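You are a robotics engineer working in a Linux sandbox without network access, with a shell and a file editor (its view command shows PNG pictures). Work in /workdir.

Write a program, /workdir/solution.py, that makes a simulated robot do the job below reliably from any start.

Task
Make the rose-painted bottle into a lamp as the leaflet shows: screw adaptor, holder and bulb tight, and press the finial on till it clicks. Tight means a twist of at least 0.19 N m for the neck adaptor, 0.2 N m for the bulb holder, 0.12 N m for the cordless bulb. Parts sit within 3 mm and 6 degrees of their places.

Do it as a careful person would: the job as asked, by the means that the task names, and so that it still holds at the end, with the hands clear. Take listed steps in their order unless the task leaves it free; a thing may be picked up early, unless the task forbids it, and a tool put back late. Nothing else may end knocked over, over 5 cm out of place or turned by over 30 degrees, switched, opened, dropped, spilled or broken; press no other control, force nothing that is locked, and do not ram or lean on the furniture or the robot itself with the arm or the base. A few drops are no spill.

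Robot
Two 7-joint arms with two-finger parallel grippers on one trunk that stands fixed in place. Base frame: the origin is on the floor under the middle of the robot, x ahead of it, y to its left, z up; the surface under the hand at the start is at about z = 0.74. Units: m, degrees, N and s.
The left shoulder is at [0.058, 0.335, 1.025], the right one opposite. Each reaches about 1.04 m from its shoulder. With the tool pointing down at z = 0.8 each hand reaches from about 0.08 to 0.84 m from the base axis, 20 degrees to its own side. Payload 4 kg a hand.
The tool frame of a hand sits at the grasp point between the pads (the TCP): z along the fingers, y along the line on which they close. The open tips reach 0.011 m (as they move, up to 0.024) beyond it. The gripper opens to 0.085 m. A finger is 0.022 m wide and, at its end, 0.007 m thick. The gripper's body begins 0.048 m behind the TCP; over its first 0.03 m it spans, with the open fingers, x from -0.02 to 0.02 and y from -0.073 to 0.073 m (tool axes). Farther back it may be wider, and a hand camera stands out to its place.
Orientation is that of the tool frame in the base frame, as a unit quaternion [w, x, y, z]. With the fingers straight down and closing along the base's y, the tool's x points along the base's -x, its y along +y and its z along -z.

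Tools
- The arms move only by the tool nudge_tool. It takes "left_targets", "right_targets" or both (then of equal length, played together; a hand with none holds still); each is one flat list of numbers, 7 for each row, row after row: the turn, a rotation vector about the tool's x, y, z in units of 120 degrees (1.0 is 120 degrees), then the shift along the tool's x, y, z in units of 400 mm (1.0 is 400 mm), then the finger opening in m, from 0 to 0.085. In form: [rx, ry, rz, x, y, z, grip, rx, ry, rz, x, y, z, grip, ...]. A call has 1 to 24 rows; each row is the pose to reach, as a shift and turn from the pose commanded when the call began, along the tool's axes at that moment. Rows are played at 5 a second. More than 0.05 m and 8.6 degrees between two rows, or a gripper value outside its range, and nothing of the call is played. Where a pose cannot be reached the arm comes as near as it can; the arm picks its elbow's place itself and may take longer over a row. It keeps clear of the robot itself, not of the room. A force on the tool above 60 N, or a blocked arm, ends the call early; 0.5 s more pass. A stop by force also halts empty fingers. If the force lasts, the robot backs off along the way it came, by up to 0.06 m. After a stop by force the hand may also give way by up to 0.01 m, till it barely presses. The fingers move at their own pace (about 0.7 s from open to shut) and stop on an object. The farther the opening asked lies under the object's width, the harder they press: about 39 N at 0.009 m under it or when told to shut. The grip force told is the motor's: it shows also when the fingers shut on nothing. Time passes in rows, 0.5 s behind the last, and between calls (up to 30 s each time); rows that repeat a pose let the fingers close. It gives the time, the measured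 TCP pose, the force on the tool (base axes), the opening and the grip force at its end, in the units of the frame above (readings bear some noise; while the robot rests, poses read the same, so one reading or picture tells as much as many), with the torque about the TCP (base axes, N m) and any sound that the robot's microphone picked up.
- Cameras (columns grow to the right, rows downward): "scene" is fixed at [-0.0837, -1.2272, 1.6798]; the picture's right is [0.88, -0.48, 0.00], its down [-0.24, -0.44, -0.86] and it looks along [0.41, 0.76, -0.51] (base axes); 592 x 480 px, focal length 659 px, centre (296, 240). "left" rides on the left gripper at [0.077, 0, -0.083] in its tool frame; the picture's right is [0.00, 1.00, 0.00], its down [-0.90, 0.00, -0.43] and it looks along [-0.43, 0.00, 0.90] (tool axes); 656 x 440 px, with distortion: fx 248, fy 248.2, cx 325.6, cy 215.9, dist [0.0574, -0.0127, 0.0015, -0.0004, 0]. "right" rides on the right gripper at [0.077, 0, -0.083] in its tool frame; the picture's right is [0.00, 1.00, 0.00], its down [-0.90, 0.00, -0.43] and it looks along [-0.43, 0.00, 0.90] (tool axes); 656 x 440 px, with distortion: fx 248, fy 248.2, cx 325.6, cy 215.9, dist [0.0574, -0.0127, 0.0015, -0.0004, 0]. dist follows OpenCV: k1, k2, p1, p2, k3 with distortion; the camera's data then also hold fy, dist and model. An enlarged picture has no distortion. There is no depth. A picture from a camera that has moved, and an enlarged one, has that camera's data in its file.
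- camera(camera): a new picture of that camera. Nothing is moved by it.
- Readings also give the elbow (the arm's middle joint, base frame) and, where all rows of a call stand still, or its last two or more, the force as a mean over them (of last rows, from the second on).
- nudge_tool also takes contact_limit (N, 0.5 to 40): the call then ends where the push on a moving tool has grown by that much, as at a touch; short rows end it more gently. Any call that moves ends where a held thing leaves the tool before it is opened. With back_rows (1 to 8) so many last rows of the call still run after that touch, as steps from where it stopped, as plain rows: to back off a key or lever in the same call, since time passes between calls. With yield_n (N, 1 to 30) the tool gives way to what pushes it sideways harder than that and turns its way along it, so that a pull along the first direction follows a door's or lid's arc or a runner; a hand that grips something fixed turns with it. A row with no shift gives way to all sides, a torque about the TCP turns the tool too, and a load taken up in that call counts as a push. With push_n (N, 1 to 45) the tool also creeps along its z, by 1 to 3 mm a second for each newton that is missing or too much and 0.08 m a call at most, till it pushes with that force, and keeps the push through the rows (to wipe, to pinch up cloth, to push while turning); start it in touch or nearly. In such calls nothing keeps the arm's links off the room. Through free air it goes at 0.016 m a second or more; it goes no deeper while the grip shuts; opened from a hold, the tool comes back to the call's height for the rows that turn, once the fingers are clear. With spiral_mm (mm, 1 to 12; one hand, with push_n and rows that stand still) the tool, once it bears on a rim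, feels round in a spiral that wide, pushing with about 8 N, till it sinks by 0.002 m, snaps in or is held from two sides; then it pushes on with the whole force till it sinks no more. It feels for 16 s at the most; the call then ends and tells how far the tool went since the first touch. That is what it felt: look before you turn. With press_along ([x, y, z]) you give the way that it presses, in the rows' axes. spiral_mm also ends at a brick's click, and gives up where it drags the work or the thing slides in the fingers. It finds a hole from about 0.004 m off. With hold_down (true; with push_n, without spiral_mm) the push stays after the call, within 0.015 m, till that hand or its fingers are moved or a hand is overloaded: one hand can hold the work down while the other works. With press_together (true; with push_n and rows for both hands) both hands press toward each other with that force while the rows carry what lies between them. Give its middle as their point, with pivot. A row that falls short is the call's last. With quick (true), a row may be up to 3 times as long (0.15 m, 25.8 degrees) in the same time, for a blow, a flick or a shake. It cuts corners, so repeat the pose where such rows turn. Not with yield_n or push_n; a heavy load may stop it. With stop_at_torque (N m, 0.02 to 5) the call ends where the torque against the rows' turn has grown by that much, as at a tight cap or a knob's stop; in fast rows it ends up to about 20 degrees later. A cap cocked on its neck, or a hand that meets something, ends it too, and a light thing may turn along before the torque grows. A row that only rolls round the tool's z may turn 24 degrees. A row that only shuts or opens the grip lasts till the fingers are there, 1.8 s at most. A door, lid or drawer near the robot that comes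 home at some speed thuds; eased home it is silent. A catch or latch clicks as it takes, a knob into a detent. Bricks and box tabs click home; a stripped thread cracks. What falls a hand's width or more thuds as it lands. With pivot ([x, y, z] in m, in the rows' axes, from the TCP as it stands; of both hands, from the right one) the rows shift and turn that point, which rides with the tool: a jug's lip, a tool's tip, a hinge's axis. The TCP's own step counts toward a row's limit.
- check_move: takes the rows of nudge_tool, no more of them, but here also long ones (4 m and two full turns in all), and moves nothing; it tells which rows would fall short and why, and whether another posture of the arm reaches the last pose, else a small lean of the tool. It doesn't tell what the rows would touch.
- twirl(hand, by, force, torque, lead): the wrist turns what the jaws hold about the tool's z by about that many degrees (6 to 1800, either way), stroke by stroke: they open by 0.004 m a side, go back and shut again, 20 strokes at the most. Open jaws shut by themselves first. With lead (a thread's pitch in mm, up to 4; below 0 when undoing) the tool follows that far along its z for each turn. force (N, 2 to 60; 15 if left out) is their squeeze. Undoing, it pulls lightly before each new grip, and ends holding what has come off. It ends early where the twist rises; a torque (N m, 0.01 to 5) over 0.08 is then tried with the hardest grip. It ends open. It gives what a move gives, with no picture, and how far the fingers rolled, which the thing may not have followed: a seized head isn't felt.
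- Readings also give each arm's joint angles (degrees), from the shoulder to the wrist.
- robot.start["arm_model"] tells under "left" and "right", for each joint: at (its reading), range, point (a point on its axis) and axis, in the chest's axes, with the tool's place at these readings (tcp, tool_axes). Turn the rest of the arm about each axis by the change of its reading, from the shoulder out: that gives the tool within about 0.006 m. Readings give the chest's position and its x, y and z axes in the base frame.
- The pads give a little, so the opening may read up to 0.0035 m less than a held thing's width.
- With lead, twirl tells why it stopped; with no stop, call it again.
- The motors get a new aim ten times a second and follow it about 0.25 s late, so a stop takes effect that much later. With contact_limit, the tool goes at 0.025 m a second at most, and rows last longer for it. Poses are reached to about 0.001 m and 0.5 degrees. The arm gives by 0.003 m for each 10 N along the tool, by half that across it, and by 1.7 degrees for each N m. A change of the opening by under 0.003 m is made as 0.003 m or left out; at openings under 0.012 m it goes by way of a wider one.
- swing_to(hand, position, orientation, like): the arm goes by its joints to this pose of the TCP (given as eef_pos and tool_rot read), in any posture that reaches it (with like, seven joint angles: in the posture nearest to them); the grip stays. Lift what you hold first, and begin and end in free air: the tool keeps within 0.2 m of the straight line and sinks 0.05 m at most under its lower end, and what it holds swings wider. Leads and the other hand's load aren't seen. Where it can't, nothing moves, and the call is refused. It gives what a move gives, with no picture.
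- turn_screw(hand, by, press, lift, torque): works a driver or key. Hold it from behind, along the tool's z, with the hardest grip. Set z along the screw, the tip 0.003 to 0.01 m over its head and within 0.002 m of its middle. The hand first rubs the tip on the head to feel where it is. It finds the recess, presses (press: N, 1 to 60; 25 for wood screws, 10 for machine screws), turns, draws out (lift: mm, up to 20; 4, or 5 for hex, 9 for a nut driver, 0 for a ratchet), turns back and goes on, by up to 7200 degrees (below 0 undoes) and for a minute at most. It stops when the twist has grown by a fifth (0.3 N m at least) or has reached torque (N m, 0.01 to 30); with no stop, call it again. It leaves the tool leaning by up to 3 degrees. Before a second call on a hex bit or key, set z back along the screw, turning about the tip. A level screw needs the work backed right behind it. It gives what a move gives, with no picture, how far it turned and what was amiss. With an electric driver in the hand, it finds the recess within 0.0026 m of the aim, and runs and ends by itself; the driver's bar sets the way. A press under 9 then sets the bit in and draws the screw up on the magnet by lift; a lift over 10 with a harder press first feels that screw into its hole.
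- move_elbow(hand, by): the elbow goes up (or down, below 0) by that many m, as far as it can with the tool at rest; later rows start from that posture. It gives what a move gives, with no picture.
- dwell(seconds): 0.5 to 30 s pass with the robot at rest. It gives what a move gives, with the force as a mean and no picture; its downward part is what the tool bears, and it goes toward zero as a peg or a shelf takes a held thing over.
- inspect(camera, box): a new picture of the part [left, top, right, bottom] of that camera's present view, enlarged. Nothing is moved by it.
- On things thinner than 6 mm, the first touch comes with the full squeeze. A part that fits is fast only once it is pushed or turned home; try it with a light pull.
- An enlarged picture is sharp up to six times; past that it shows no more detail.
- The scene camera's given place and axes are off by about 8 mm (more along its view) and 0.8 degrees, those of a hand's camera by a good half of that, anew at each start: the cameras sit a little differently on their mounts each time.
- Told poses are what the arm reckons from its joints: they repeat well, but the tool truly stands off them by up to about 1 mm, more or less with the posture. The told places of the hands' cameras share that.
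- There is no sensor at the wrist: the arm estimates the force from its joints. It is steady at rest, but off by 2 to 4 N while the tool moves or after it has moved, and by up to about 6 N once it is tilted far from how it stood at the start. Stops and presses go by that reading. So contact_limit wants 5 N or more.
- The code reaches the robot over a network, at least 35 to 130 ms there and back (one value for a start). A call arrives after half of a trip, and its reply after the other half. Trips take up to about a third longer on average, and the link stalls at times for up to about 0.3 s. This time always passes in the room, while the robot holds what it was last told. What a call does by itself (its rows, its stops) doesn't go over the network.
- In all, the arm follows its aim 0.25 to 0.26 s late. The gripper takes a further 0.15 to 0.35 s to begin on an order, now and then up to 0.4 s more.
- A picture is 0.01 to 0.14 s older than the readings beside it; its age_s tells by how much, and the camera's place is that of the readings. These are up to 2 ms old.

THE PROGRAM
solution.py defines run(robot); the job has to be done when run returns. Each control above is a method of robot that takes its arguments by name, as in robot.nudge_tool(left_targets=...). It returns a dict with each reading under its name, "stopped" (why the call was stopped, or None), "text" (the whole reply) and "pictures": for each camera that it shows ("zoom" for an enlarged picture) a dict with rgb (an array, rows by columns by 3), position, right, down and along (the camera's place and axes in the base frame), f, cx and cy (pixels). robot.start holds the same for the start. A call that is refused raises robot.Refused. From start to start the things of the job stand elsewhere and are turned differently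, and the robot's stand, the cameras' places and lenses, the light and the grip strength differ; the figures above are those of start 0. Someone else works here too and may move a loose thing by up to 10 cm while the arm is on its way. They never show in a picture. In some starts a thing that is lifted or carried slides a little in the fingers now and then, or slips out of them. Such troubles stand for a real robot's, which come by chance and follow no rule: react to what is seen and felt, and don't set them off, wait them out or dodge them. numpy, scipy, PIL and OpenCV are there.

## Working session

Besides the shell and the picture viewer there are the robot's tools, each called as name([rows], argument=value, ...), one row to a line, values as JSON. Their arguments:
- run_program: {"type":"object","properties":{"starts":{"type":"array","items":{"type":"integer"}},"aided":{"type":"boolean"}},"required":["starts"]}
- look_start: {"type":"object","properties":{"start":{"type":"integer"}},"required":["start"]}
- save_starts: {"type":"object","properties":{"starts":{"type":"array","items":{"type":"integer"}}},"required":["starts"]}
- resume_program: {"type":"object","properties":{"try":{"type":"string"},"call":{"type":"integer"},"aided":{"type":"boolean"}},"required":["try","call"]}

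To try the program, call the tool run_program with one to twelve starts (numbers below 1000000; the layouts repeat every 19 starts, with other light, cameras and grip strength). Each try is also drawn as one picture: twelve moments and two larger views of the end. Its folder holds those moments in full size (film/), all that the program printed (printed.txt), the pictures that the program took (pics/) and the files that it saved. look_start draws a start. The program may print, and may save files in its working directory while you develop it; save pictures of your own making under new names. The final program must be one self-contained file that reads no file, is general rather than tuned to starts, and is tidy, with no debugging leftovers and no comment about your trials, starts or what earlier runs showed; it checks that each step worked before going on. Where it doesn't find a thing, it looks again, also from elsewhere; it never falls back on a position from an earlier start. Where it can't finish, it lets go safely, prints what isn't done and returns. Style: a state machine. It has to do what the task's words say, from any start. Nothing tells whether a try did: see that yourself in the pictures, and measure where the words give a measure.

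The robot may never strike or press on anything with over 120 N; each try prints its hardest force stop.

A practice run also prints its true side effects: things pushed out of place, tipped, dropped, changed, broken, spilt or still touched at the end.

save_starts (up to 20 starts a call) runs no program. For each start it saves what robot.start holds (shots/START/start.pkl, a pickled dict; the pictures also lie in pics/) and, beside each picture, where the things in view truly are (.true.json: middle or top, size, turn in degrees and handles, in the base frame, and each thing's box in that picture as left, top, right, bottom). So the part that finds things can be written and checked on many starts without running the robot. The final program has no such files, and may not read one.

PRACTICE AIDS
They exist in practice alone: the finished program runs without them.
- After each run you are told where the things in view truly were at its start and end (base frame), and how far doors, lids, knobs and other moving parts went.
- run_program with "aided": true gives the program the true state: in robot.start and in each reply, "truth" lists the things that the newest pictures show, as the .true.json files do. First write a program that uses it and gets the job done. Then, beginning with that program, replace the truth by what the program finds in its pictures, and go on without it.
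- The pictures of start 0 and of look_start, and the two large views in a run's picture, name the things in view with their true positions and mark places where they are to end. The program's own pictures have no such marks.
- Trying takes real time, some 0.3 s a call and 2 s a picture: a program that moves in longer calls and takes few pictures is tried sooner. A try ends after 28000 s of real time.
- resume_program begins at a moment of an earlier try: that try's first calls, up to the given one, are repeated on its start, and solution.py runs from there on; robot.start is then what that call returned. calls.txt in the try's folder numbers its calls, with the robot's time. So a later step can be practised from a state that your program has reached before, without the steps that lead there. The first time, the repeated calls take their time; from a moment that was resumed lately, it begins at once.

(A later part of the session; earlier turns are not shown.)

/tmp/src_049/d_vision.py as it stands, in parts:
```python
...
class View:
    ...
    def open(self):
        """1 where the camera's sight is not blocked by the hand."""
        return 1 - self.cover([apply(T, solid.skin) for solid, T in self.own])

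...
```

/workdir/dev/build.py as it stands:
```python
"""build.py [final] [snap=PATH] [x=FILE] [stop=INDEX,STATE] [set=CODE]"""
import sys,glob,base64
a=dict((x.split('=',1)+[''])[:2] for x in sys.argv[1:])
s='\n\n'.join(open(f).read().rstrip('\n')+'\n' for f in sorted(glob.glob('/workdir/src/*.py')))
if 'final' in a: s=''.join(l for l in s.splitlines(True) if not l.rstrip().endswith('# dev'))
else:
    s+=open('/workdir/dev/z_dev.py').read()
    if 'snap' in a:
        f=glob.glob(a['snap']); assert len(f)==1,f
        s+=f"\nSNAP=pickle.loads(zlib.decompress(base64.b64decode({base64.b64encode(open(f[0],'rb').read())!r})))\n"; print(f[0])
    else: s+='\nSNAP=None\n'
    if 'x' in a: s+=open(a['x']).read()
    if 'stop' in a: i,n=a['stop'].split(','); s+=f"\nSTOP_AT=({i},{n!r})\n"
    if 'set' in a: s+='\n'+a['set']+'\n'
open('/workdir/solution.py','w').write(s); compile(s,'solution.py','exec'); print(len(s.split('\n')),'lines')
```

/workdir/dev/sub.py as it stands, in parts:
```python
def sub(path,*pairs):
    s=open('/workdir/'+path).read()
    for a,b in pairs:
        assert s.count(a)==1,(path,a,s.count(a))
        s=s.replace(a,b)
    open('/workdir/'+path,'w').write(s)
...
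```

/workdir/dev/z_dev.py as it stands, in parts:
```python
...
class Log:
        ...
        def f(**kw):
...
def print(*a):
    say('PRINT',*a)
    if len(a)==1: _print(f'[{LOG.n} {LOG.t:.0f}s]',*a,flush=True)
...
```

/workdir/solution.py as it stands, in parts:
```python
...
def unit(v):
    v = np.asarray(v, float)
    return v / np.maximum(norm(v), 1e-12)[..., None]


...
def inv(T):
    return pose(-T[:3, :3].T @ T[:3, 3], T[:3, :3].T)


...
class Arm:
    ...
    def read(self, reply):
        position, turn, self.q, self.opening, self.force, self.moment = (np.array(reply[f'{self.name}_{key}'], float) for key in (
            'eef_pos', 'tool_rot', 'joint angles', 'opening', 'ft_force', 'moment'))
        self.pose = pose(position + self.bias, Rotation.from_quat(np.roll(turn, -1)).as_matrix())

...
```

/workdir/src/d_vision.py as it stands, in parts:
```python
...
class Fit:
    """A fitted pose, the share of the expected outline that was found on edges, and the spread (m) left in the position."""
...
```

```bash
cd /workdir && cat src/d_vision.py && sed -n 45,60p dev/z_dev.py
```

```text
# ---------------------------------------------------------------- pictures and model fits

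NEAR_PLAY, FAR_PLAY, SWELL = 0.15 * MM, 0.7 * MM, 0.1 * MM


class View:
    """One picture without distortion, with the camera's pose, the solids that block its sight,
    and the hue that wood has in this camera."""

    def __init__(self, picture, camera, own=(), wood=(0, 0)):
        self.rgb = np.asarray(picture['rgb'])
        self.f, self.centre = picture['f'], np.array([picture['cx'], picture['cy']]) - 0.5
        self.size = np.array(self.rgb.shape[1::-1])
        self.camera, self.own, self.wood = camera, list(own), wood
        smooth = cv2.GaussianBlur(self.rgb.astype(np.float32), (0, 0), 0.8)
        level = smooth.mean(-1) + 30
        self.features = np.dstack([0.6 * np.log(level), (smooth[..., 0] - smooth[..., 1]) / level,
                                   (smooth[..., 1] - smooth[..., 2]) / level])
        self.slopes = {}

    def hues(self):
        """Per pixel, the logarithms of red over green, of blue over green and of green."""
        red, green, blue = np.moveaxis(np.log(cv2.GaussianBlur(self.rgb.astype(np.float32), (0, 0), 1.0) + 4), -1, 0)
        return np.dstack([red - green, blue - green, green])

    def tones(self):
        """For each colour of the kit, and for the bare table, how well each pixel matches (0 to 255)."""
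        u, v, level = np.moveaxis(self.hues() - np.float32([*self.wood, 0]), -1, 0)
        wood = np.hypot(u, v) < 0.07
        light = level - (np.median(level[wood]) if wood.mean() > 0.05 else np.log(115))
        green = ramp(-u, 0.36, 0.5)
        pale, rosy = ramp(0.81 * v - 0.59 * u, 0.09, 0.2) * (1 - green), 0.81 * u + 0.59 * v
        grey, yellow = pale * ramp(-rosy, -0.11, -0.05), ramp(-v, 0.1, 0.28)
        tones = dict(stone=grey, black=grey * ramp(-light, -0.25, -0.02), white=grey * ramp(light, -0.3, 0.05),
                     pink=np.maximum(pale * ramp(rosy, 0.03, 0.09), 0.3 * grey), table=(1 - pale) * (1 - yellow),
                     brass=np.maximum(yellow, 0.6 * ramp(level, np.log(215), np.log(245))))
        return {name: np.rint(255 * tone).astype(np.uint8) for name, tone in tones.items()}

    def unblocked(self):
        """1 where the camera's sight is not blocked by the hand."""
        return 1 - self.cover([apply(T, solid.skin) for solid, T in self.own])

    def cover(self, clouds):
        """1 where the convex hull of one of the point clouds lies in the picture."""
        mask = np.zeros(self.rgb.shape[:2], np.float32)
        for points in clouds:
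            points = points[apply(inv(self.camera), points)[:, 2] > 0.012]
            if len(points) > 2:
                cv2.fillConvexPoly(mask, cv2.convexHull(self.project(points).clip(-9000, 9000).astype(np.int32)), 1)
        return mask

    def sees(self, points):
        """Pixels of the points, and 1 for those in the picture and clear of the hand."""
        pixels = self.project(points)
        return pixels, self.within(pixels) * sample(self.unblocked, pixels)

    def project(self, points):
        local = apply(inv(self.camera), points)
        return self.centre + self.f * local[..., :2] / np.maximum(local[..., 2:], 1e-3)

    def ray(self, pixels):
        pixels = np.asarray(pixels, float)
        return unit(np.concatenate([(pixels - self.centre) / self.f, np.ones_like(pixels[..., :1])], -1) @ self.camera[:3, :3].T)

    def at_height(self, pixels, z):
        ray, eye = self.ray(pixels), self.camera[:3, 3]
        return eye + ray * (z - eye[2]) / np.minimum(ray[..., 2:], -1e-3)

    def within(self, pixels, border=3):
        return ((pixels > border) & (pixels < self.size - 1 - border)).all(-1)


def sample(image, pixels):
    """An image's values at the pixels; those of an 8-bit image are scaled to run from 0 to 1."""
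    pixels = np.asarray(pixels, np.float32)
    count = pixels.size // 2
    rows = np.resize(pixels, (count // 256 + 1, 256, 2))
    found = cv2.remap(image, rows, None, cv2.INTER_LINEAR, borderMode=cv2.BORDER_REPLICATE)
    found = found / np.float32(255) if image.dtype == np.uint8 else found
    return found.reshape((-1,) + image.shape[2:])[:count].reshape(pixels.shape[:-1] + image.shape[2:])


def contour(body, view, others, count):
    """Points along the visible edges of a body, their outward normals in the picture, and which bound the outline."""
    eye, parts = view.camera[:3, 3], []
    for solid, T in body:
        a, b, out, rim = solid.edges(apply(inv(T), eye))
        parts.append((apply(T, a), apply(T, b), out @ T[:3, :3].T, rim))
    a, b, out, rim = (np.concatenate(column) for column in zip(*parts))
    span = view.project(b) - view.project(a)
    length = norm(span) * (view.within(view.project(a), -200) | view.within(view.project(b), -200))
    ends = np.cumsum(length)
    for tried in (count, 3 * count):
        stations = np.arange(0.5, min(tried, ends[-1] / 2)) * max(ends[-1] / tried, 2)
        k = np.minimum(np.searchsorted(ends, stations), len(ends) - 1)
        points = b[k] + (a - b)[k] * ((ends[k] - stations) / np.maximum(length[k], 1e-9))[:, None]
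        pixels = view.project(points)
        keep = view.within(pixels)
        keep[keep] = ~hidden(body + view.own + list(others), points[keep], eye)
        if keep.sum() > count / 3:
            break
    normals = unit(span[k][:, ::-1] * (1, -1))
    normals *= np.copysign(1, ((view.project(points + 1e-4 * out[k]) - pixels) * normals).sum(-1))[:, None]
    return points[keep], normals[keep], rim[k][keep]


def find_edges(view, pixels, normals, reach, tone=None):
    """For each point the offset (pixels) along its normal to the likeliest edge, and that edge's strength (0 to 1).
    With a tone map, an edge counts more where the part's own colour ends at it."""
    step = np.maximum(reach / 5, 0.7)[:, None]
    offsets = np.arange(-13, 14) * step
    side = (normals[:, ::-1] * (1, -1))[:, None, None] * np.array([-1.5, 0, 1.5])[:, None]
    spots = (pixels[:, None] + offsets[..., None] * normals[:, None])[:, :, None] + side
    line = sample(view.features, spots).mean(2)
    slope = norm(line[:, 2:] - line[:, :-2]) / np.minimum(2 * step, 3)
    left, middle, right = slope[:, :-2], slope[:, 1:-1], slope[:, 2:]
    strength = middle ** 2 / (middle ** 2 + 0.022 ** 2) * ((middle >= left) & (middle >= right))
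    liking = strength * (1 + 0.15 * np.log(middle / 0.022 + 1))
    if tone is not None:
        own = sample(tone[0], spots[:, :, 1])
        liking = liking * np.where(tone[1][:, None], 0.3 + np.clip(own[:, :-4] - own[:, 4:], -0.2, 0.7), 1)
    offsets = offsets[:, 2:-2] + step * np.clip(0.5 * (left - right) / np.minimum(left + right - 2 * middle, -1e-9), -1, 1)
    best = (liking * np.exp(-0.5 * (offsets / reach[:, None]) ** 2)).argmax(1)
    rows = np.arange(len(best))
    return offsets[rows, best], strength[rows, best]


def edge_support(view, pixels, normals, blur):
    """How strongly the picture has an edge across each normal near each pixel (0 to 1), to within blur pixels."""
    level = max(0, int(np.log2(max(blur, 1))))
    if level not in view.slopes:
        small = cv2.resize(view.features, None, fx=0.5 ** level, fy=0.5 ** level, interpolation=cv2.INTER_AREA)
        gx, gy = (cv2.Sobel(small, cv2.CV_32F, *d) / 8 for d in ((1, 0), (0, 1)))
        tensor = np.dstack([(gx * gx).sum(-1), (gx * gy).sum(-1), (gy * gy).sum(-1)])
        view.slopes[level] = tensor / (tensor[..., :1] + tensor[..., 2:] + 0.03 ** 2)
    xx, xy, yy = np.moveaxis(sample(view.slopes[level], (pixels + 0.5) * 0.5 ** level - 0.5), -1, 0)
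    u, v = normals[..., 0], normals[..., 1]
    return np.maximum((xx - yy) * (u * u - v * v) + 4 * xy * u * v, 0) * view.within(pixels)


def scan(body, start, view, shifts, blur, others=(), count=70):
    """The support of a body's edges in a view for each shift of its pose; blur is the shifts' spacing (m)."""
    points, normals, _ = contour(moved(body, start), view, others, count)
    if len(points) < 8:
        return np.zeros(len(shifts))
    scale = view.f / apply(inv(view.camera), points)[:, 2].mean()
    return edge_support(view, view.project(points + shifts[:, None]), normals, blur * scale).mean(-1)


class Fit:
    """A fitted pose, the share of the expected outline that was found on edges, and the spread (m) left in the position."""

    def __init__(self, T, score=0.0, points=0, spread=1.0):
        self.pose, self.score, self.points, self.spread = T, score, points, spread


def fit(body, start, views, slack, tilt, reach=3 * MM, others=(), colour=None, about=(0, 0, 0), count=200, passes=7, tied=False):
    """Fits the pose of a body to the edges in the views. The pose may leave the start by about slack (m, along
    the base axes) and tilt (degrees, about them); reach is how far off the edges may be at first.
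    Among several views each camera may be off by a little, more so if they are from unlike postures and not tied together;
    and the whole outline may look a little swollen or shrunk."""
    T, n = start, len(views)
    alike = tied or max(apart(views[0].camera, view.camera)[1] for view in views) < 20
    play = np.full(3 * n, 1e-6 if n == 1 else NEAR_PLAY if alike else FAR_PLAY)
    prior = np.diag(1 / np.concatenate([np.broadcast_to(slack, 3), np.radians(np.broadcast_to(tilt, 3)), play, [SWELL]]) ** 2)
    offsets = np.zeros((n, 3))
    for turn in range(passes):
        centre, rows = apply(T, about), []
        for k, view in enumerate(views):
            points, normals, rim = contour(moved(body, shifted(T, offsets[k])), view, others, count)
            if len(points) < 6:
                continue
            local = apply(inv(view.camera), points)
            scale = view.f / local[:, 2]
            fine = np.maximum(1.2, 0.25 * MM * scale)
            width = fine * np.maximum(reach * scale / fine, 1) ** max(1 - turn / (passes - 2), 0)
            gap, strength = find_edges(view, view.project(points), normals, width, colour and (view.tones[colour], rim))
            lever = np.c_[normals, -(normals * local[:, :2]).sum(1) / local[:, 2]] @ view.camera[:3, :3].T * scale[:, None]
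            rows.append(np.c_[lever, np.cross(points - centre, lever), np.kron(np.eye(n)[k], lever), rim * scale,
                              gap, strength * np.where(rim, 1, 0.6), width, fine, rim])
        if not rows:
            return Fit(T)
        rows = np.concatenate(rows)
        J, (gap, strength, width, fine, rim) = rows[:, :-5], rows[:, -5:].T
        drift = np.r_[centre - apply(start, about), np.radians(rotvec(T[:3, :3] @ start[:3, :3].T)), offsets.ravel(), 0]
        step = np.zeros(len(prior))
        for narrow in (1.0, 0.6, 0.4):
            weight = strength / (1 + ((gap - J @ step) / (narrow * width)) ** 2) ** 2 / (2 * width * fine)
            H = J.T @ (J * weight[:, None]) + prior
            step = np.linalg.solve(H, J.T @ (weight * gap) - prior @ drift)
        T = shifted(turned(T, rot(step[3:6], np.degrees(norm(step[3:6]))), centre), step[:3])
        offsets = offsets + step[6:-1].reshape(n, 3)
    score = (rim * strength * np.exp(-0.5 * ((gap - J @ step) / fine) ** 2)).sum() / max(rim.sum(), 1)
    return Fit(T, float(score), int(rim.sum()), float(np.sqrt(np.linalg.eigvalsh(np.linalg.inv(H)[:3, :3]).max())))


    def new(self,*a,**k):
        before=dict(hold=a[0].hold if a and isinstance(a[0],Arm) else None)
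        try: r=old(self,*a,**k)
        except Trouble:
            after(self,None,before,*a); raise
        after(self,r,before,*a); return r
    setattr(cls,name,new)
def after_refit(job,f,b,part,views):
    others=job.world.body([part],part.middle)
    m=apply(f.pose,part.kind.middle); d=(m-part.middle)*1e3
    say(' fit',part.kind.name,len(views),'score',f.score,f.points,'moved',d,'tilt',angle(f.pose[:3,2],UP),'yaw',bearing(f.pose[:3,0]),'spread',f.spread*1e3,true_of(part.kind,m))
    save(part.kind.name,[overlay(v,part.kind.at(f.pose),others) for v in views])
    if KEEP or f.score<0.5: pickle.dump(dict(kind=part.kind.name,pose=f.pose,start=part.pose,index=job.world.parts.index(part),poses=[(p.pose,p.mounted) for p in job.world.parts],board=job.world.board,own=[[(type(s).__name__,s.low,s.high,T) for s,T in v.own] for v in views],held=[(a.part.kind.name,a.hold) for a in job.arms if a.part],views=[(v.rgb,v.f,v.centre,v.camera,v.wood) for v in views],truth=LOG.truth),open(f'v{LOG.n:04d}_{job.world.parts.index(part)}.pkl','wb'))
def after_hold(job,r,b,arm):
    if arm.dropped(): return say(' hold DROPPED',float(arm.opening)*1e3)
    k=LAST['kind']; f=next((f for f in LAST['all'] if f.pose is arm.hold),LAST['fit']); d=(apply(f.pose,k.middle)-apply(b['hold'],k.middle))*1e3
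```

```bash
cd /workdir && cat src/j_job.py
```

```text
# ---------------------------------------------------------------- the job

class Step:
    """One step of the leaflet: a part, the kind it goes on, its seat there (mm), how far above the seat it begins to enter
    and comes to rest by itself (mm), the yaws it may have, and its thread if it has one."""

    def __init__(self, kind, on, seat, rise, rest=0.0, yaws=ROUND, thread=None, turn=0):
        self.kind, self.on, self.rise, self.rest, self.yaws, self.thread = kind, on, rise * MM, rest * MM, yaws, thread
        self.seat = pose(R=rot(UP, turn)) @ pose(np.array(seat) * MM)
        self.highest = self.rest + min(4 * MM, 0.8 * (self.rise - self.rest))


Thread = collections.namedtuple('Thread', 'pitch twist grip')

STEPS = [
    Step(BOTTLE, FOOT, (0, 0, 12), 16),
    Step(ADAPTOR, BOTTLE, (0, 0, 137), 13, 6, thread=Thread(3.0, 0.34, Grip(ADAPTOR, (0, 0, 14), 35, 46, (3.5,), (0,), stand_off=0.075))),
    Step(DISH, ADAPTOR, (0, 0, 17), 63),
    Step(BLACK_BEAD, ADAPTOR, (0, 0, 25.5), 54.5),
    Step(WHITE_BEAD, ADAPTOR, (0, 0, 38.5), 41.5),
    Step(BLACK_BEAD, ADAPTOR, (0, 0, 51.5), 28.5),
    Step(BASE, ADAPTOR, (0, 0, 64.5), 15.5),
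    Step(HOLDER, ADAPTOR, (0, 0, 68), 12, 6, thread=Thread(1.5, 0.34, Grip(HOLDER, (0, 0, 26), 30, 41, (8,), (0,)))),
    Step(BULB, HOLDER, (0, 0, 23), 11.8, 8, thread=Thread(2.8, 0.24, Grip(BULB, (0, 0, 35.3), 35, 46, (10,), (0,)))),
    *(Step(PANEL, BASE, (36.15, 0, 3.5), 14.1, yaws=TWO_WAYS, turn=turn) for turn in SQUARE),
    Step(ROOF, BASE, (0, 0, 84.5), 7, yaws=SQUARE),
    Step(FINIAL, ROOF, (0, 0, 33), 8, 1),
]
# The tilts at which each kind may rest on the table, the usual one first.
RESTS = {FOOT: [0], BOTTLE: [0, 90], ROOF: [0, 155], BASE: [0, 180], ADAPTOR: [101, 0], DISH: [0, 180], HOLDER: [0, 90, 180],
         BULB: [72], WHITE_BEAD: [0, 90], BLACK_BEAD: [0, 90], FINIAL: [90, 0], PANEL: [90]}
SURVEY = [(0.42, 0.08), (0.66, 0.1), (0.64, 0.36), (0.4, 0.34)]
STEADY_GRIP = Grip(BOTTLE, (0, 0, 65), 58, 85, (20,), (75, 90), stand_off=0.07)
# The shut fingers wait 12 mm over the finial, with their tips or with their sides.
PRESS_GRIPS = [Grip(FINIAL, (0, 0, 38.2), 0, 0, (1,), (0,), stand_off=0.01), Grip(FINIAL, (0, 0, 48.2), 0, 0, (11,), (90,), stand_off=0.01)]
SHIFT_GRIPS = [Grip(FINIAL, (0, 0, 16), 20, 32, (8,), (tilt,)) for tilt in (0, 45, 70, 90)]
PATIENCE = 9
SEEN = 0.35


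class Job:
    """The state machine. Each state is a method that returns the next one."""

    def __init__(self, robot):
        self.robot = robot
        self.world = World([step.kind for step in STEPS] + [FOOT])
        self.arms = [Arm(robot, name, self.world) for name in ('right', 'left')]
        self.arms[0].other, self.arms[1].other = self.arms[::-1]
        self.arm, self.index, self.troubles, self.missing, self.tried = self.arms[0], 0, 0, None, []

    def run(self):
        state = self.survey
        while state:
            try:
                self.world.settle()
                state = state()
            except (Trouble, self.robot.Refused, ValueError) as trouble:
                print(f'step {self.index + 1}: {trouble}')
                self.troubles += 1
                self.missing = trouble.part if isinstance(trouble, Lost) else self.missing
                state = self.recover if self.troubles < PATIENCE else self.give_up

    @property
    def step(self):
        return STEPS[self.index]

    @property
    def part(self):
        return self.world.parts[self.index]

    @property
    def mate(self):
        return self.first(self.step.on)

    def first(self, kind):
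        return next(part for part in self.world.parts if part.kind is kind)

    def seats(self, above=2 * MM):
        """The poses that the part of this step may have, a little above where it comes to rest in the lamp."""
        seat = self.mate.pose @ self.step.seat @ along(self.step.rest + above)
        return np.array([seat @ pose(R=rot(UP, yaw)) for yaw in self.step.yaws])

    # States

    def survey(self):
        """Calibrates the hand cameras, and finds board, parts and clutter."""
        world, views = self.world, []
        for arm in self.arms:
            arm.other.park()
            trust, own = 0, []
            for point in self.survey_points(arm):
                own.append(arm.overlook(point, 0.43))
                if trust < 0.88:
                    mount, hue, score = calibrate(arm.shoot((140, 205, 510, 440)), arm.opening)
                    if score > trust:
                        arm.mount, grey, trust = mount, hue, score
            arm.wood = wood_hue(own, grey)
            for view in own:
                view.camera, view.wood = view.own[0][1] @ arm.mount, arm.wood
            views += own
        board = find_board(views, (0.15, -0.65), (0.9, 0.65))
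        if board.score < 0.55:
            raise Trouble('the rack with the panels is not to be seen')
        world.board = board.pose
        for part, slot in zip((part for part in world.parts if part.kind is PANEL), RACK):
            part.pose = world.board @ slot
        for least, kind in itertools.product((0.65, 0.42), RESTS):
            for part in world.parts:
                if part.kind is kind and part.pose is None:
                    self.spot(part, views, RESTS[kind][:2 if kind is BOTTLE else 1], least)
        world.map_clutter(views)
        return self.pick

    def find(self):
        """Looks for a missing part, first round its last place and then all over the table."""
        part, views = self.missing, []
        hint, part.pose = part.hint if part.pose is None else part.middle, None
        arms = sorted((arm for arm in self.arms if not arm.part), key=lambda arm: 0 if hint is None else -arm.side * hint[1])
        if hint is not None:
            views += self.look_round(arms[0], flat(hint) + TABLE * UP)
            self.spot(part, views, RESTS[part.kind], 0.55, hint)
        for arm in arms:
            if part.pose is None:
                arm.other.park()
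                views += [arm.overlook(point, 0.4) for point in self.survey_points(arm)]
                self.spot(part, views, RESTS[part.kind], 0.55 if arm is not arms[-1] else 0.4)
        part.hint = hint
        if part.pose is None:
            raise Trouble(f'the {part.kind.name} is nowhere to be seen')
        self.world.map_clutter(views)
        self.missing = None
        return self.recover

    def find_lamp(self):
        """Measures anew where the lamp stands, by its foot, and looks whether its newest part is still on it."""
        foot, part, arm = self.first(FOOT), self.part, self.arm.other if self.arm.part else self.arm
        views, loose = self.look_round(arm, foot.middle), World([])
        loose.board, loose.parts = self.world.board, [part for part in self.world.parts if not part.mounted]
        found = search(FOOT, views, loose, foot.middle - 0.22, foot.middle + 0.22, 0)
        if found.score > SEEN:
            self.world.relocate(foot, found.pose)
            self.world.settle()
        self.missing = None
        if part.mounted and self.refit(part, arm.side_views(apply(part.pose, part.kind.skin))).score < SEEN:
            self.missing, part.mounted = part, False
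        return self.recover

    def pick(self):
        """Looks closely at the part of this step, takes it and lifts it."""
        part = self.part
        for needed in (self.mate, part):
            if needed.pose is None:
                raise Lost(needed)
        way = self.way(self.arms, 0.3)
        arm = self.arm = way.arm
        arm.other.park()
        for _ in range(3):
            arm.set_opening(way.grip.opening)
            planned = part.pose @ way.tool
            self.locate(arm, part, planned @ along(-STAND_OFF), way.q)
            way = self.way([arm], 2.0)
            distance, turn = apart(planned, part.pose @ way.tool)
            if distance < 0.025 and turn < 25 and way.grip.opening == arm.asked:
                break
        tool = part.pose @ way.tool
        if turn >= 25:
            arm.travel(tool @ along(-STAND_OFF), way.q)
        arm.set_opening(way.grip.opening)
        self.tried.append(tool)
        arm.take(way.grip, tool)
        arm.part, arm.hold, part.pose = part, inv(way.tool), None
        self.lift(arm)
        self.check_hold(arm)
        return self.place

    def place(self):
        """Brings the part over its place, lines it up there and lowers it till it rests."""
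        arm, part, step, mate = self.arm, self.part, self.step, self.mate
        arm.other.park()
        q, cost = place_costs(arm, arm.grip, self.seats(5 * MM) @ inv(arm.hold), step.rise + HOVER, True, 0.3)
        if not np.isfinite(cost.min()):
            return self.set_down
        seat, planned = step.seat @ pose(R=rot(UP, step.yaws[cost.argmin()])), arm.hold

        def over(height, aside=np.zeros(3)):
            return shifted(mate.pose @ seat @ along(height) @ inv(arm.hold), aside)

        def height():
            return (inv(mate.pose @ seat) @ arm.pose @ arm.hold)[2, 3]

        sight = self.sight_shade if part.kind is ROOF else self.sight_mate
        aim = sight(arm, over(step.rise + HOVER), q[cost.argmin()])
        arm.move(over(step.rise + HOVER, aim))
        self.check_hold(arm, watched=part.kind is BULB or self.troubles > 0)
        distance, turn = apart(planned, arm.hold)
        if (distance > 3 * MM or turn > 6) and not arm.dangles():
            raise Trouble('it slid in the hand')
        if arm.feel(over(step.rise + 3 * MM, aim), row=3 * MM) > 2 * MM:
            raise Trouble('it touches too early')
        for aside in aim + self.pecks():
            arm.move(over(step.rise + 3 * MM, aside), within=0.25 * MM)
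            arm.feel(over(step.rise - 4 * MM, aside), row=MM)
            print('entry', height() / MM, step.rise / MM, arm.force)  # dev
            if height() < max(step.rise - 2.5 * MM, step.highest):
                break
            arm.move(over(step.rise + 4 * MM, aside))
        else:
            raise Trouble('it does not enter')
        if aim.any():
            arm.move(over(step.rise - 4 * MM, aside - aim))
        if height() > step.rest + 8 * MM:
            arm.feel(over(step.rest + 3 * MM, aside - aim))
        arm.feel(over(step.rest - 4 * MM, aside - aim), row=MM)
        print('rest', height() / MM, step.rest / MM, arm.force)  # dev
        if not step.rest - 3 * MM < height() < step.highest:
            raise Trouble('it does not go home')
        part.pose, part.mounted = mate.pose @ seat @ along(step.rest), True
        arm.let_go()
        return self.fasten()

    def fasten(self):
        return self.screw if self.step.thread else self.press if self.part.kind is FINIAL else self.check

    def screw(self):
        """Takes the part from above and twirls it tight, while the other hand steadies the bottle."""
        part, (pitch, twist, grip) = self.part, self.step.thread
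        way = self.reach_over([grip])
        arm = way.arm
        self.steady(arm.other)
        self.locate(arm, part, part.pose @ way.tool @ along(-0.025), way.q)
        arm.take(grip, part.pose @ way.tool)
        tight = False
        for _ in range(6):
            reply = arm.call('twirl', hand=arm.name, by=1080, force=25, torque=twist, lead=pitch)
            tight = 'twist' in (reply['stopped'] or '') and reply['fingers rolled'] < 45
            if tight:
                break
        arm.let_go()
        arm.other.let_go()
        if not tight:
            raise Trouble('it does not come tight')
        part.pose = self.mate.pose @ self.step.seat
        return self.check

    def press(self):
        """Presses the finial down with the shut fingertips, harder and harder, till it clicks."""
        part, world = self.part, self.world
        if 'snap' not in world.sounds:
            way = self.reach_over(PRESS_GRIPS)
            arm = way.arm
            self.locate(arm, part, part.pose @ way.tool, way.q)
            over = part.pose @ way.tool
            arm.move(over, within=0.5 * MM)
            arm.feel(shifted(over, -0.02 * UP), row=2 * MM)
            for force in (12, 20, 28, 36, 45):
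                if 'snap' not in world.sounds:
                    back = shifted(arm.pose, flat(over[:3, 3] - arm.pose[:3, 3]))
                    arm.play([back] * 10, arm.pose, push_n=force, press_along=(-UP @ over[:3, :3]).tolist())
                    print('press', force, (arm.pose[:3, 3] - over[:3, 3]) / MM, arm.force)  # dev
            arm.move(shifted(over, 0.01 * UP), row=0.005)
        if 'snap' not in world.sounds:
            raise Trouble('it does not click')
        part.pose = self.mate.pose @ self.step.seat
        return self.check

    def check(self):
        """Looks whether the part sits in its place."""
        part, arm = self.part, self.arm

        def seated(found, below):
            off = apply(inv(part.pose), found.pose[:3, 3])
            print('check', found.score, off / MM, angle(found.pose[:3, 2], UP))  # dev
            return found.score > SEEN and norm(off[:2]) < 4 * MM and -below < off[2] < 3 * MM and angle(found.pose[:3, 2], UP) < 6

        found = self.refit(part, [arm.look(apply(part.pose, part.kind.skin))])
        if not seated(found, 3 * MM):
            found = self.refit(part, self.views(arm, part, arm.pose, arm.q))
            if found.score <= SEEN:
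                raise Lost(part)
            if not seated(found, 8 * MM):
                if self.fasten() == self.check:
                    part.pose, part.mounted = found.pose, False
                raise Trouble('it does not sit in its place')
        if part.kind is FINIAL:
            return self.centre
        self.index, self.troubles, self.tried, self.world.sounds = self.index + 1, 0, [], ''
        arm.failures = arm.other.failures = 0
        return self.pick

    def centre(self):
        """The roof has play on the panels: shifts it by the finial till it sits square over the base."""
        arm, finial, roof, base = self.arm, self.part, self.mate, self.first(BASE)
        views = arm.side_views(np.concatenate([apply(part.pose, part.kind.skin) for part in (base, roof)]))
        self.adopt(base, self.refit(base, views))
        found = self.refit(roof, views)
        if found.score < SEEN:
            raise Lost(roof)
        off, spin = flat(apply(found.pose, ROOF.middle) - roof.middle), bearing((found.pose @ inv(roof.pose))[:3, 0])
        print('roof off', off / MM, spin)  # dev
        if norm(off) < 1.3 * MM and abs(spin) < 3:
            return self.finish
        self.adopt(roof, found)
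        way = self.reach_over(SHIFT_GRIPS)
        arm = way.arm
        self.locate(arm, roof, finial.pose @ way.tool @ along(-STAND_OFF), way.q)
        arm.take(way.grip, finial.pose @ way.tool)
        arm.move(shifted(turned(finial.pose @ way.tool, rot(UP, -spin), finial.middle), 0.5 * MM * UP - off), within=0.3 * MM, row=MM)
        arm.let_go()
        self.troubles += 1
        return self.centre if self.troubles < PATIENCE else self.give_up

    def set_down(self):
        """Puts the part on a free place of the board, to be taken anew."""
        arm, part = self.arm, self.arm.part
        for rests in self.rests():
            q, cost = place_costs(arm, arm.grip, rests @ inv(arm.hold), LIFT, True, 0.3)
            if np.isfinite(cost.min()):
                break
        else:
            raise Trouble('no way to set it down')
        arm.travel(shifted(rests[cost.argmin()], LIFT * UP) @ inv(arm.hold), q[cost.argmin()])
        arm.feel(shifted(arm.pose, -(LIFT + 0.012) * UP), row=3 * MM)
        part.pose = arm.pose @ arm.hold
        arm.let_go()
        self.troubles += 1
        return self.pick if self.troubles < PATIENCE else self.give_up

    def recover(self):
        """Frees the hands, and decides where to go on."""
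        if self.world.board is None:
            return self.survey
        for arm in (self.arm, self.arm.other):
            self.withdraw(arm)
        if self.missing:
            return self.find_lamp if self.missing.mounted else self.find
        if self.arm.part:
            return self.set_down if self.troubles == 5 and self.part.kind is not PANEL else self.place
        return self.fasten() if self.part.mounted else self.pick

    def give_up(self):
        """Puts down what is in the hand, and tells what is left."""
        for action in (lambda: self.withdraw(self.arm), lambda: self.withdraw(self.arm.other), lambda: self.arm.part and self.set_down()):
            with contextlib.suppress(Trouble, self.robot.Refused, ValueError):
                action()
        print('Not done:', ', '.join(step.kind.name for step in STEPS[self.index:]))
        return self.finish

    def finish(self):
        for arm in self.arms:
            with contextlib.suppress(Trouble, self.robot.Refused):
                arm.park(0.34)

    # Looking

    def survey_points(self, arm):
        """Points of the table to look at; after a trouble they are other ones."""
        jitter = flat(arm.random.uniform(-0.06, 0.06, 3)) * (self.troubles > 0)
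        return [np.array([x, y * arm.side, TABLE]) + jitter for x, y in SURVEY]

    def look_round(self, arm, point):
        """Wide views of the table round a point."""
        arm.other.park()
        views, first = [], arm.random.uniform(0, 120)
        for k in range(3):
            with contextlib.suppress(Trouble):
                views.append(arm.overlook(point + 0.07 * heading(first + 120 * k), 0.3))
        return views

    def spot(self, part, views, tilts, least, near=None):
        """Searches the views for a part, near a point or all over the table."""
        middle, reach = (self.world.board[:3, 3] + 0.045 * X, np.array([0.315, 0.58, 0])) if near is None else (near, 0.2)
        best = Fit(None, least - 0.03)
        if views and part.kind is PANEL:
            best = better(best, search_rack(views, self.world), 0.03)
        for tilt in tilts:
            if views and best.score < 0.75:
                best = better(best, search(part.kind, views, self.world, middle - reach, middle + reach, tilt), 0.03)
        part.pose = best.pose
        if best.pose is not None and part.kind is FOOT:
            part.pose, part.mounted = pose(flat(part.middle) + BOARD_TOP * UP), True
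        elif best.pose is not None and part.kind is PANEL and (flat(part.middle - middle) + 0.02 * UP) @ part.pose[:3, 2] < 0:
            # A panel topples with its top away from where it fell.
            part.pose = turned(part.pose, rot(part.pose[:3, 0], 180), part.middle)

    def views(self, arm, part, base, like, points=None):
        """Two close views of a part from near a tool pose."""
        others, views = self.world.body([part], part.middle), []
        if points is None:
            skin = part.kind.skin
            points = apply(part.pose, skin[skin[:, 2] > part.kind.height - 0.04] if part.mounted and arm.part else skin)
            points = points[clearance(others, points) > -MM]
        points = points[::1 + len(points) // 100]
        for tool in vantages(arm, base, like, points, others):
            arm.travel(tool, like)
            views.append(arm.look(points))
        return views

    def locate(self, arm, part, base, like):
        """Measures a part's pose anew."""
        self.adopt(part, self.refit(part, self.views(arm, part, base, like)))

    def adopt(self, part, found):
        if found.score < SEEN:
            raise Lost(part)
        self.world.relocate(part, found.pose)

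    def refit(self, part, views):
        """The best fit of a part near its last pose."""
        kind, start, others = part.kind, part.pose, self.world.body([part], part.middle)
        if part.mounted:
            lean = 3 if kind in (PANEL, ROOF) else 0.4
            slack, tilt, reach = (2 * MM, 2 * MM, 1.2 * MM), (lean, lean, 5), (6 * MM, 6 * MM, 6 * MM)
            starts = [start @ pose(R=rot(UP, yaw)) for yaw in (range(-42, 45, 6) if kind is BASE else [0])]
            starts += [start @ pose(R=rot(Y, a)) for a in (-3, 3) if kind is PANEL]
        else:
            slack, tilt, reach = 4 * MM, 12, (0.012, 0.012, 0)
            starts = [turned(start, rot(axis, a), part.middle) for axis in (X, Y, UP) for a in (-15, 15)] + [start]
        found = match(kind, [start], views, slack, tilt, 3 * MM, others)
        if found.score < 0.7:
            starts = [drawn(kind, T, views, grid(reach, 0.0015), others) for T in starts]
            found = better(found, match(kind, starts, views, slack, tilt, 2 * MM, others), 0.03)
        if not part.mounted and angle(found.pose[:3, 2], UP) < 6:
            upright = turned(found.pose, align(found.pose[:3, 2], UP), apply(found.pose, kind.middle))
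            found = better(match(kind, [upright], views, slack, (0.05, 0.05, 5), MM, others), found, 0.04)
        return found

    def sight_mate(self, arm, base, like):
        """Measures the part that takes the held one, with the other hand's camera if the load blocks the view;
        returns how far aside of the seat to aim."""
        found = self.refit(self.mate, self.views(arm, self.mate, base, like))
        if found.score < SEEN:
            arm.travel(base, like)
            found = self.refit(self.mate, [self.watch(arm)])
        self.adopt(self.mate, found)
        return np.zeros(3)

    def sight_shade(self, arm, base, like):
        """Measures the lamp by its bulb and its leaning panels; returns how far aside of the seat their opening is best entered."""
        bulb, panels = self.first(BULB), [part for part in self.world.parts if part.kind is PANEL]
        rims = [apply(panel.pose, PANEL.skin[PANEL.skin[:, 2] > 0.08]) for panel in panels]
        views = self.views(arm, bulb, base, like, np.concatenate(rims + [apply(bulb.pose, BULB.skin[BULB.skin[:, 2] > 0.035])]))
        self.adopt(bulb, self.refit(bulb, views))
        lean, errors = np.zeros(3), []
        for panel in panels:
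            found, out = self.refit(panel, views), panel.pose[:3, 0]
            if found.score > SEEN:
                top = apply(found.pose, 2 * PANEL.middle) - apply(panel.pose, 2 * PANEL.middle)
                lean += out * (out @ top)
                errors.append((top[2], bearing((found.pose @ inv(panel.pose))[:3, 0])))
        print('shade', lean / MM, np.array(errors) * (1000, 1))  # dev
        higher, spin = np.median(errors or [(0, 0)], 0)
        self.world.relocate(self.mate, self.mate.pose @ pose(higher * UP, rot(UP, spin)))
        return lean / 4

    def check_hold(self, arm, watched=False):
        """Measures how the part lies in the hand, since it may have slid. If watched, the other hand's camera helps,
        and the part that takes the held one ties the frames of the two arms together."""
        views = []
        if watched and not arm.dropped():
            with contextlib.suppress(Trouble):
                view = self.watch(arm)
                found = self.refit(self.mate, [view])
                if found.score > SEEN:
                    off, ray = self.mate.middle - apply(found.pose, self.mate.kind.middle), unit(self.mate.middle - view.camera[:3, 3])
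                    view.camera = inv(arm.pose) @ shifted(view.camera, off - ray * (ray @ off))
                    view.own = hand_solids(arm.opening) + moved(self.world.body(near=self.mate.middle), inv(arm.pose))
                    views.append(view)
        views.append(arm.look_at_load())
        arm.heed()
        found = match_load(arm.part.kind, arm.hold, views)
        if found.score < SEEN:
            raise Trouble('it is not seen in the hand')
        arm.hold = found.pose

    def watch(self, arm):
        """The other hand's view, from the side, of the held part and of the part that takes it."""
        mate, skin, held = self.mate, arm.part.kind.skin, arm.pose @ arm.hold
        end = apply(held, skin[skin[:, 2] < 0.02])
        screens = moved(hand_solids(arm.opening), arm.pose) + self.world.body(near=mate.middle)
        arm.other.face(end.mean(0), Arm.SIDE_RAYS, [
            8 * hidden(screens, end, end.mean(0) - ray).mean() - 4 * (unit(flat(ray)) @ arm.pose[:3, 1]) ** 2 for ray in Arm.SIDE_RAYS])
        view = arm.other.look(np.concatenate([apply(held, skin), apply(mate.pose, mate.kind.skin)]))
        view.own += moved(arm.own(), arm.pose)
        return view

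    # Handling

    def rests(self):
        """For each way in which the part of this step may rest, the most upright first: its poses on free places of the board."""
        kind, spots = self.part.kind, self.world.free_spots(self.mate.middle)
        if kind is PANEL:
            yield np.array([self.world.board @ RACK[self.index % 4 - 1] @ pose(2 * MM * UP, rot(UP, yaw)) for yaw in TWO_WAYS])
        for tilt in sorted(RESTS[kind]):
            leans = [rot(UP, a) @ rot(Y, tilt) for a in range(0, 360 if tilt else 90, 45)]
            yield np.array([resting(kind, lean @ rot(UP, yaw), spot, BOARD_TOP + 2 * MM)
                            for spot in spots for lean in leans for yaw in self.step.yaws])

    def way(self, arms, haste):
        """The best way to bring the part of this step to the lamp, or else to a free place on the way there."""
        goals = itertools.chain([(self.seats(), self.step.rise)], ((rests, 0) for rests in self.rests() if self.troubles))
        for seats, rise in goals:
            way = best_way(arms, self.part, seats, rise + HOVER, haste, self.tried)
            if way.arm:
                return way
        raise Lost(self.part)

    def lift(self, arm):
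        """Lifts the held part straight up, clear of the table or of its place in the lamp."""
        below = apply(inv(self.seats(0)[0]), (arm.pose @ arm.hold)[:3, 3])
        rise = self.step.rise + HOVER - self.step.rest - below[2] if norm(below[:2]) < 0.02 else LIFT
        arm.move(shifted(arm.pose, max(rise, 0) * UP), row=0.015)

    def pecks(self):
        """Shifts at which to try to enter a part; the more trouble it gave, the wider they are."""
        ring = [0.8 * MM * (1 + self.troubles // 4) * heading(a + 45 * self.troubles) for a in SQUARE]
        return np.array([np.zeros(3)] + ring * (self.troubles > 1)) @ self.mate.pose[:3, :3].T

    def withdraw(self, arm):
        """Draws a hand back from what it touches, with its part if it still has it."""
        if arm.dropped():
            part, T, seats = arm.part, arm.pose @ arm.hold, self.seats(0)
            arm.let_go()
            part.hint = T[:3, 3]
            if norm(flat(T[:3, 3] - seats[0, :3, 3])) < 5 * MM:
                part.pose, part.mounted = min(seats, key=lambda seat: apart(seat, T)[1]), True
            else:
                self.missing = part
        elif arm.part:
            if arm.room(apply(arm.pose @ arm.hold, arm.part.kind.skin), 0, False).min() < 5 * MM:
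                self.lift(arm)
        elif arm.grip:
            arm.let_go()

    def reach_over(self, grips):
        """Brings the better hand before one of the grasps of this step's mounted part; at the end of its reach it leans a little."""
        part, ways = self.part, []
        for arm, grip, lean in itertools.product(self.arms, grips, (0, 2, 4, 6)):
            hinge = np.cross(part.middle - arm.chain.shoulder, UP) @ part.pose[:3, :3]
            tools = turned(np.eye(4), rot(hinge, lean), grip.point) @ grip.choices[0][:, 0]
            q, cost = place_costs(arm, grip, part.pose @ tools, grip.stand_off - 0.02, haste=0.3, without=[part])
            sweep = (part.pose @ tools)[:, :3, :3] @ heading(75)
            cost = cost + lean + (arm is not self.arm) + np.abs(q[:, 6]) / 200 - 0.4 * arm.side * sweep[:, 1]
            ways.append(Way(cost.min(), arm, grip, tools[cost.argmin()], q[cost.argmin()]))
        way = min(ways, key=lambda way: way.cost)
        if not np.isfinite(way.cost):
            raise Trouble('no hand reaches over it')
        self.arm = way.arm
        way.arm.other.park()
        way.arm.set_opening(way.grip.opening)
        way.arm.travel(shifted(part.pose @ way.tool, way.grip.stand_off * UP), way.q)
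        return way

    def steady(self, arm):
        """Holds the bottle from the side, so that it cannot turn or tip."""
        bottle, grip = self.first(BOTTLE), STEADY_GRIP
        tools = bottle.pose @ grip.choices[0].reshape(-1, 4, 4)
        q, cost = arm.postures(np.stack([tools @ along(-grip.stand_off), tools], 1))
        cost = cost + hand_cost(self.world, tools, grip, [bottle]) + np.tile(grip.choices[1], len(ROUND))
        cost = cost + 1.5 * (1 + arm.side * tools[:, 1, 2]) - 3 * tools[:, 2, 2]
        if not np.isfinite(cost.min()):
            raise Trouble('no way to steady the bottle')
        tool = tools[cost.argmin()]
        arm.set_opening(WIDE)
        found = self.refit(bottle, self.views(arm, bottle, tool @ along(-grip.stand_off), q[cost.argmin()]))
        if found.score < SEEN:
            raise Lost(bottle)
        arm.take(grip, shifted(tool, flat(apply(found.pose, grip.point) - apply(bottle.pose, grip.point))))


def run(robot):
    Job(robot).run()
```

```bash
cd /workdir && cp -r src /tmp/src_050pre && python - <<'EOF'
exec(open('dev/sub.py').read())
sub('src/d_vision.py',
("""    def ray(self, pixels):
        pixels = np.asarray(pixels, float)
        return unit(np.concatenate([(pixels - self.centre) / self.f, np.ones_like(pixels[..., :1])], -1) @ self.camera[:3, :3].T)

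    def at_height(self, pixels, z):
        ray, eye = self.ray(pixels), self.camera[:3, 3]
        return eye + ray * (z - eye[2]) / np.minimum(ray[..., 2:], -1e-3)

""",""),
('"""A fitted pose, the share of the expected outline that was found on edges, and the spread (m) left in the position."""',
 '"""A fitted pose, the share of the expected outline that was found on edges, and the number of outline points."""'),
("def __init__(self, T, score=0.0, points=0, spread=1.0):\n        self.pose, self.score, self.points, self.spread = T, score, points, spread",
 "def __init__(self, T, score=0.0, points=0):\n        self.pose, self.score, self.points = T, score, points"),
("return Fit(T, float(score), int(rim.sum()), float(np.sqrt(np.linalg.eigvalsh(np.linalg.inv(H)[:3, :3]).max())))",
 "return Fit(T, float(score), int(rim.sum()))"))
sub('dev/z_dev.py',(",'spread',f.spread*1e3",""))
EOF
grep -n "Fit(" src/*.py; grep -n "\.points" src/*.py; python dev/build.py final; python - <<'EOF'
import ast,re,collections
s=open('/workdir/solution.py').read()
t=ast.parse(s)
defs=set()
for n in ast.walk(t):
    if isinstance(n,(ast.FunctionDef,ast.ClassDef)): defs.add(n.name)
    if isinstance(n,ast.Attribute) and isinstance(n.ctx,ast.Store): defs.add(n.attr)
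for n in t.body:
    if isinstance(n,ast.Assign):
        for x in ast.walk(n):
            if isinstance(x,ast.Name) and isinstance(x.ctx,ast.Store): defs.add(x.id)
loads=collections.Counter()
for n in ast.walk(t):
    if isinstance(n,ast.Name) and isinstance(n.ctx,ast.Load): loads[n.id]+=1
    if isinstance(n,ast.Attribute) and isinstance(n.ctx,ast.Load): loads[n.attr]+=1
print([d for d in defs if not loads[d]])
print(len(s.splitlines()), max(map(len,s.splitlines())))
EOF
python -m pyflakes solution.py 2>&1 | head; grep -n "#" solution.py; grep -n "print(\|open(" solution.py
```

```text
src/d_vision.py:176:            return Fit(T)
src/d_vision.py:188:    return Fit(T, float(score), int(rim.sum()))
src/e_find.py:134:    best = Fit(None)
src/e_find.py:154:    best = max((match(PANEL, [T], near, 2 * MM, 3, 3 * MM, known) for T in slots if near), key=lambda f: f.score, default=Fit(None))
src/e_find.py:197:    best = max(found, key=lambda f: f.score, default=Fit(pose((0.5, 0, BOARD_TOP))))
src/e_find.py:199:    return Fit(shifted(whole.pose, (BOARD_TOP - whole.pose[2, 3]) * UP), best.score)
src/j_job.py:372:        best = Fit(None, least - 0.03)
src/d_vision.py:148:        self.pose, self.score, self.points = T, score, points
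src/e_find.py:92:        found.score *= ramp(found.points, 5, 25) * (held or ramp(colour_match(kind, found.pose, views, others)[0], -0.2, 0.65))
src/f_chain.py:17:        self.points = np.array(points + [R @ model['tcp'] + t]) + chest
src/f_chain.py:21:        self.shoulder = np.array([*self.points[0, :2], self.points[1, 2]])
src/f_chain.py:22:        self.upper, self.fore, self.hand = np.diff(self.points[[1, 3, 5, 7], 2])
src/f_chain.py:28:        R, P = np.eye(3), [np.broadcast_to(self.points[0], a.shape[:-1] + (3,))]
src/f_chain.py:31:            P.append(P[-1] + R @ (self.points[i + 1] - self.points[i]))
1997 lines
['moment']
1996 140
python3.13: No module named pyflakes
24:# ---------------------------------------------------------------- geometry
134:# ---------------------------------------------------------------- solids
305:# ---------------------------------------------------------------- the kit and the hand
357:# The board, seen from its middle with x away from the robot: plate, panel rack, bulb stand and peg.
412:# ---------------------------------------------------------------- pictures and model fits
602:# ---------------------------------------------------------------- finding things
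803:# ---------------------------------------------------------------- kinematics
875:# ---------------------------------------------------------------- what is known of the table
958:# ---------------------------------------------------------------- the arms
1011:    # Straight moves
1050:    # The hand
1085:    # Pictures
1121:    # Clearance
1151:    # Postures and paths
1292:# ---------------------------------------------------------------- grasps
1432:# ---------------------------------------------------------------- the job
1460:# The tilts at which each kind may rest on the table, the usual one first.
1465:# The shut fingers wait 12 mm over the finial, with their tips or with their sides.
1514:    # States
1779:    # Looking
1808:            # A panel topples with its top away from where it fell.
1911:    # Handling
641:def footprint(kind, tilt, yaw):
730:    answers = np.array([cv2.filter2D(shown, -1, footprint(kind, tilt, yaw), borderType=cv2.BORDER_CONSTANT) for yaw in yaws])
1489:                print(f'step {self.index + 1}: {trouble}')
1771:        print('Not done:', ', '.join(step.kind.name for step in STEPS[self.index:]))
```

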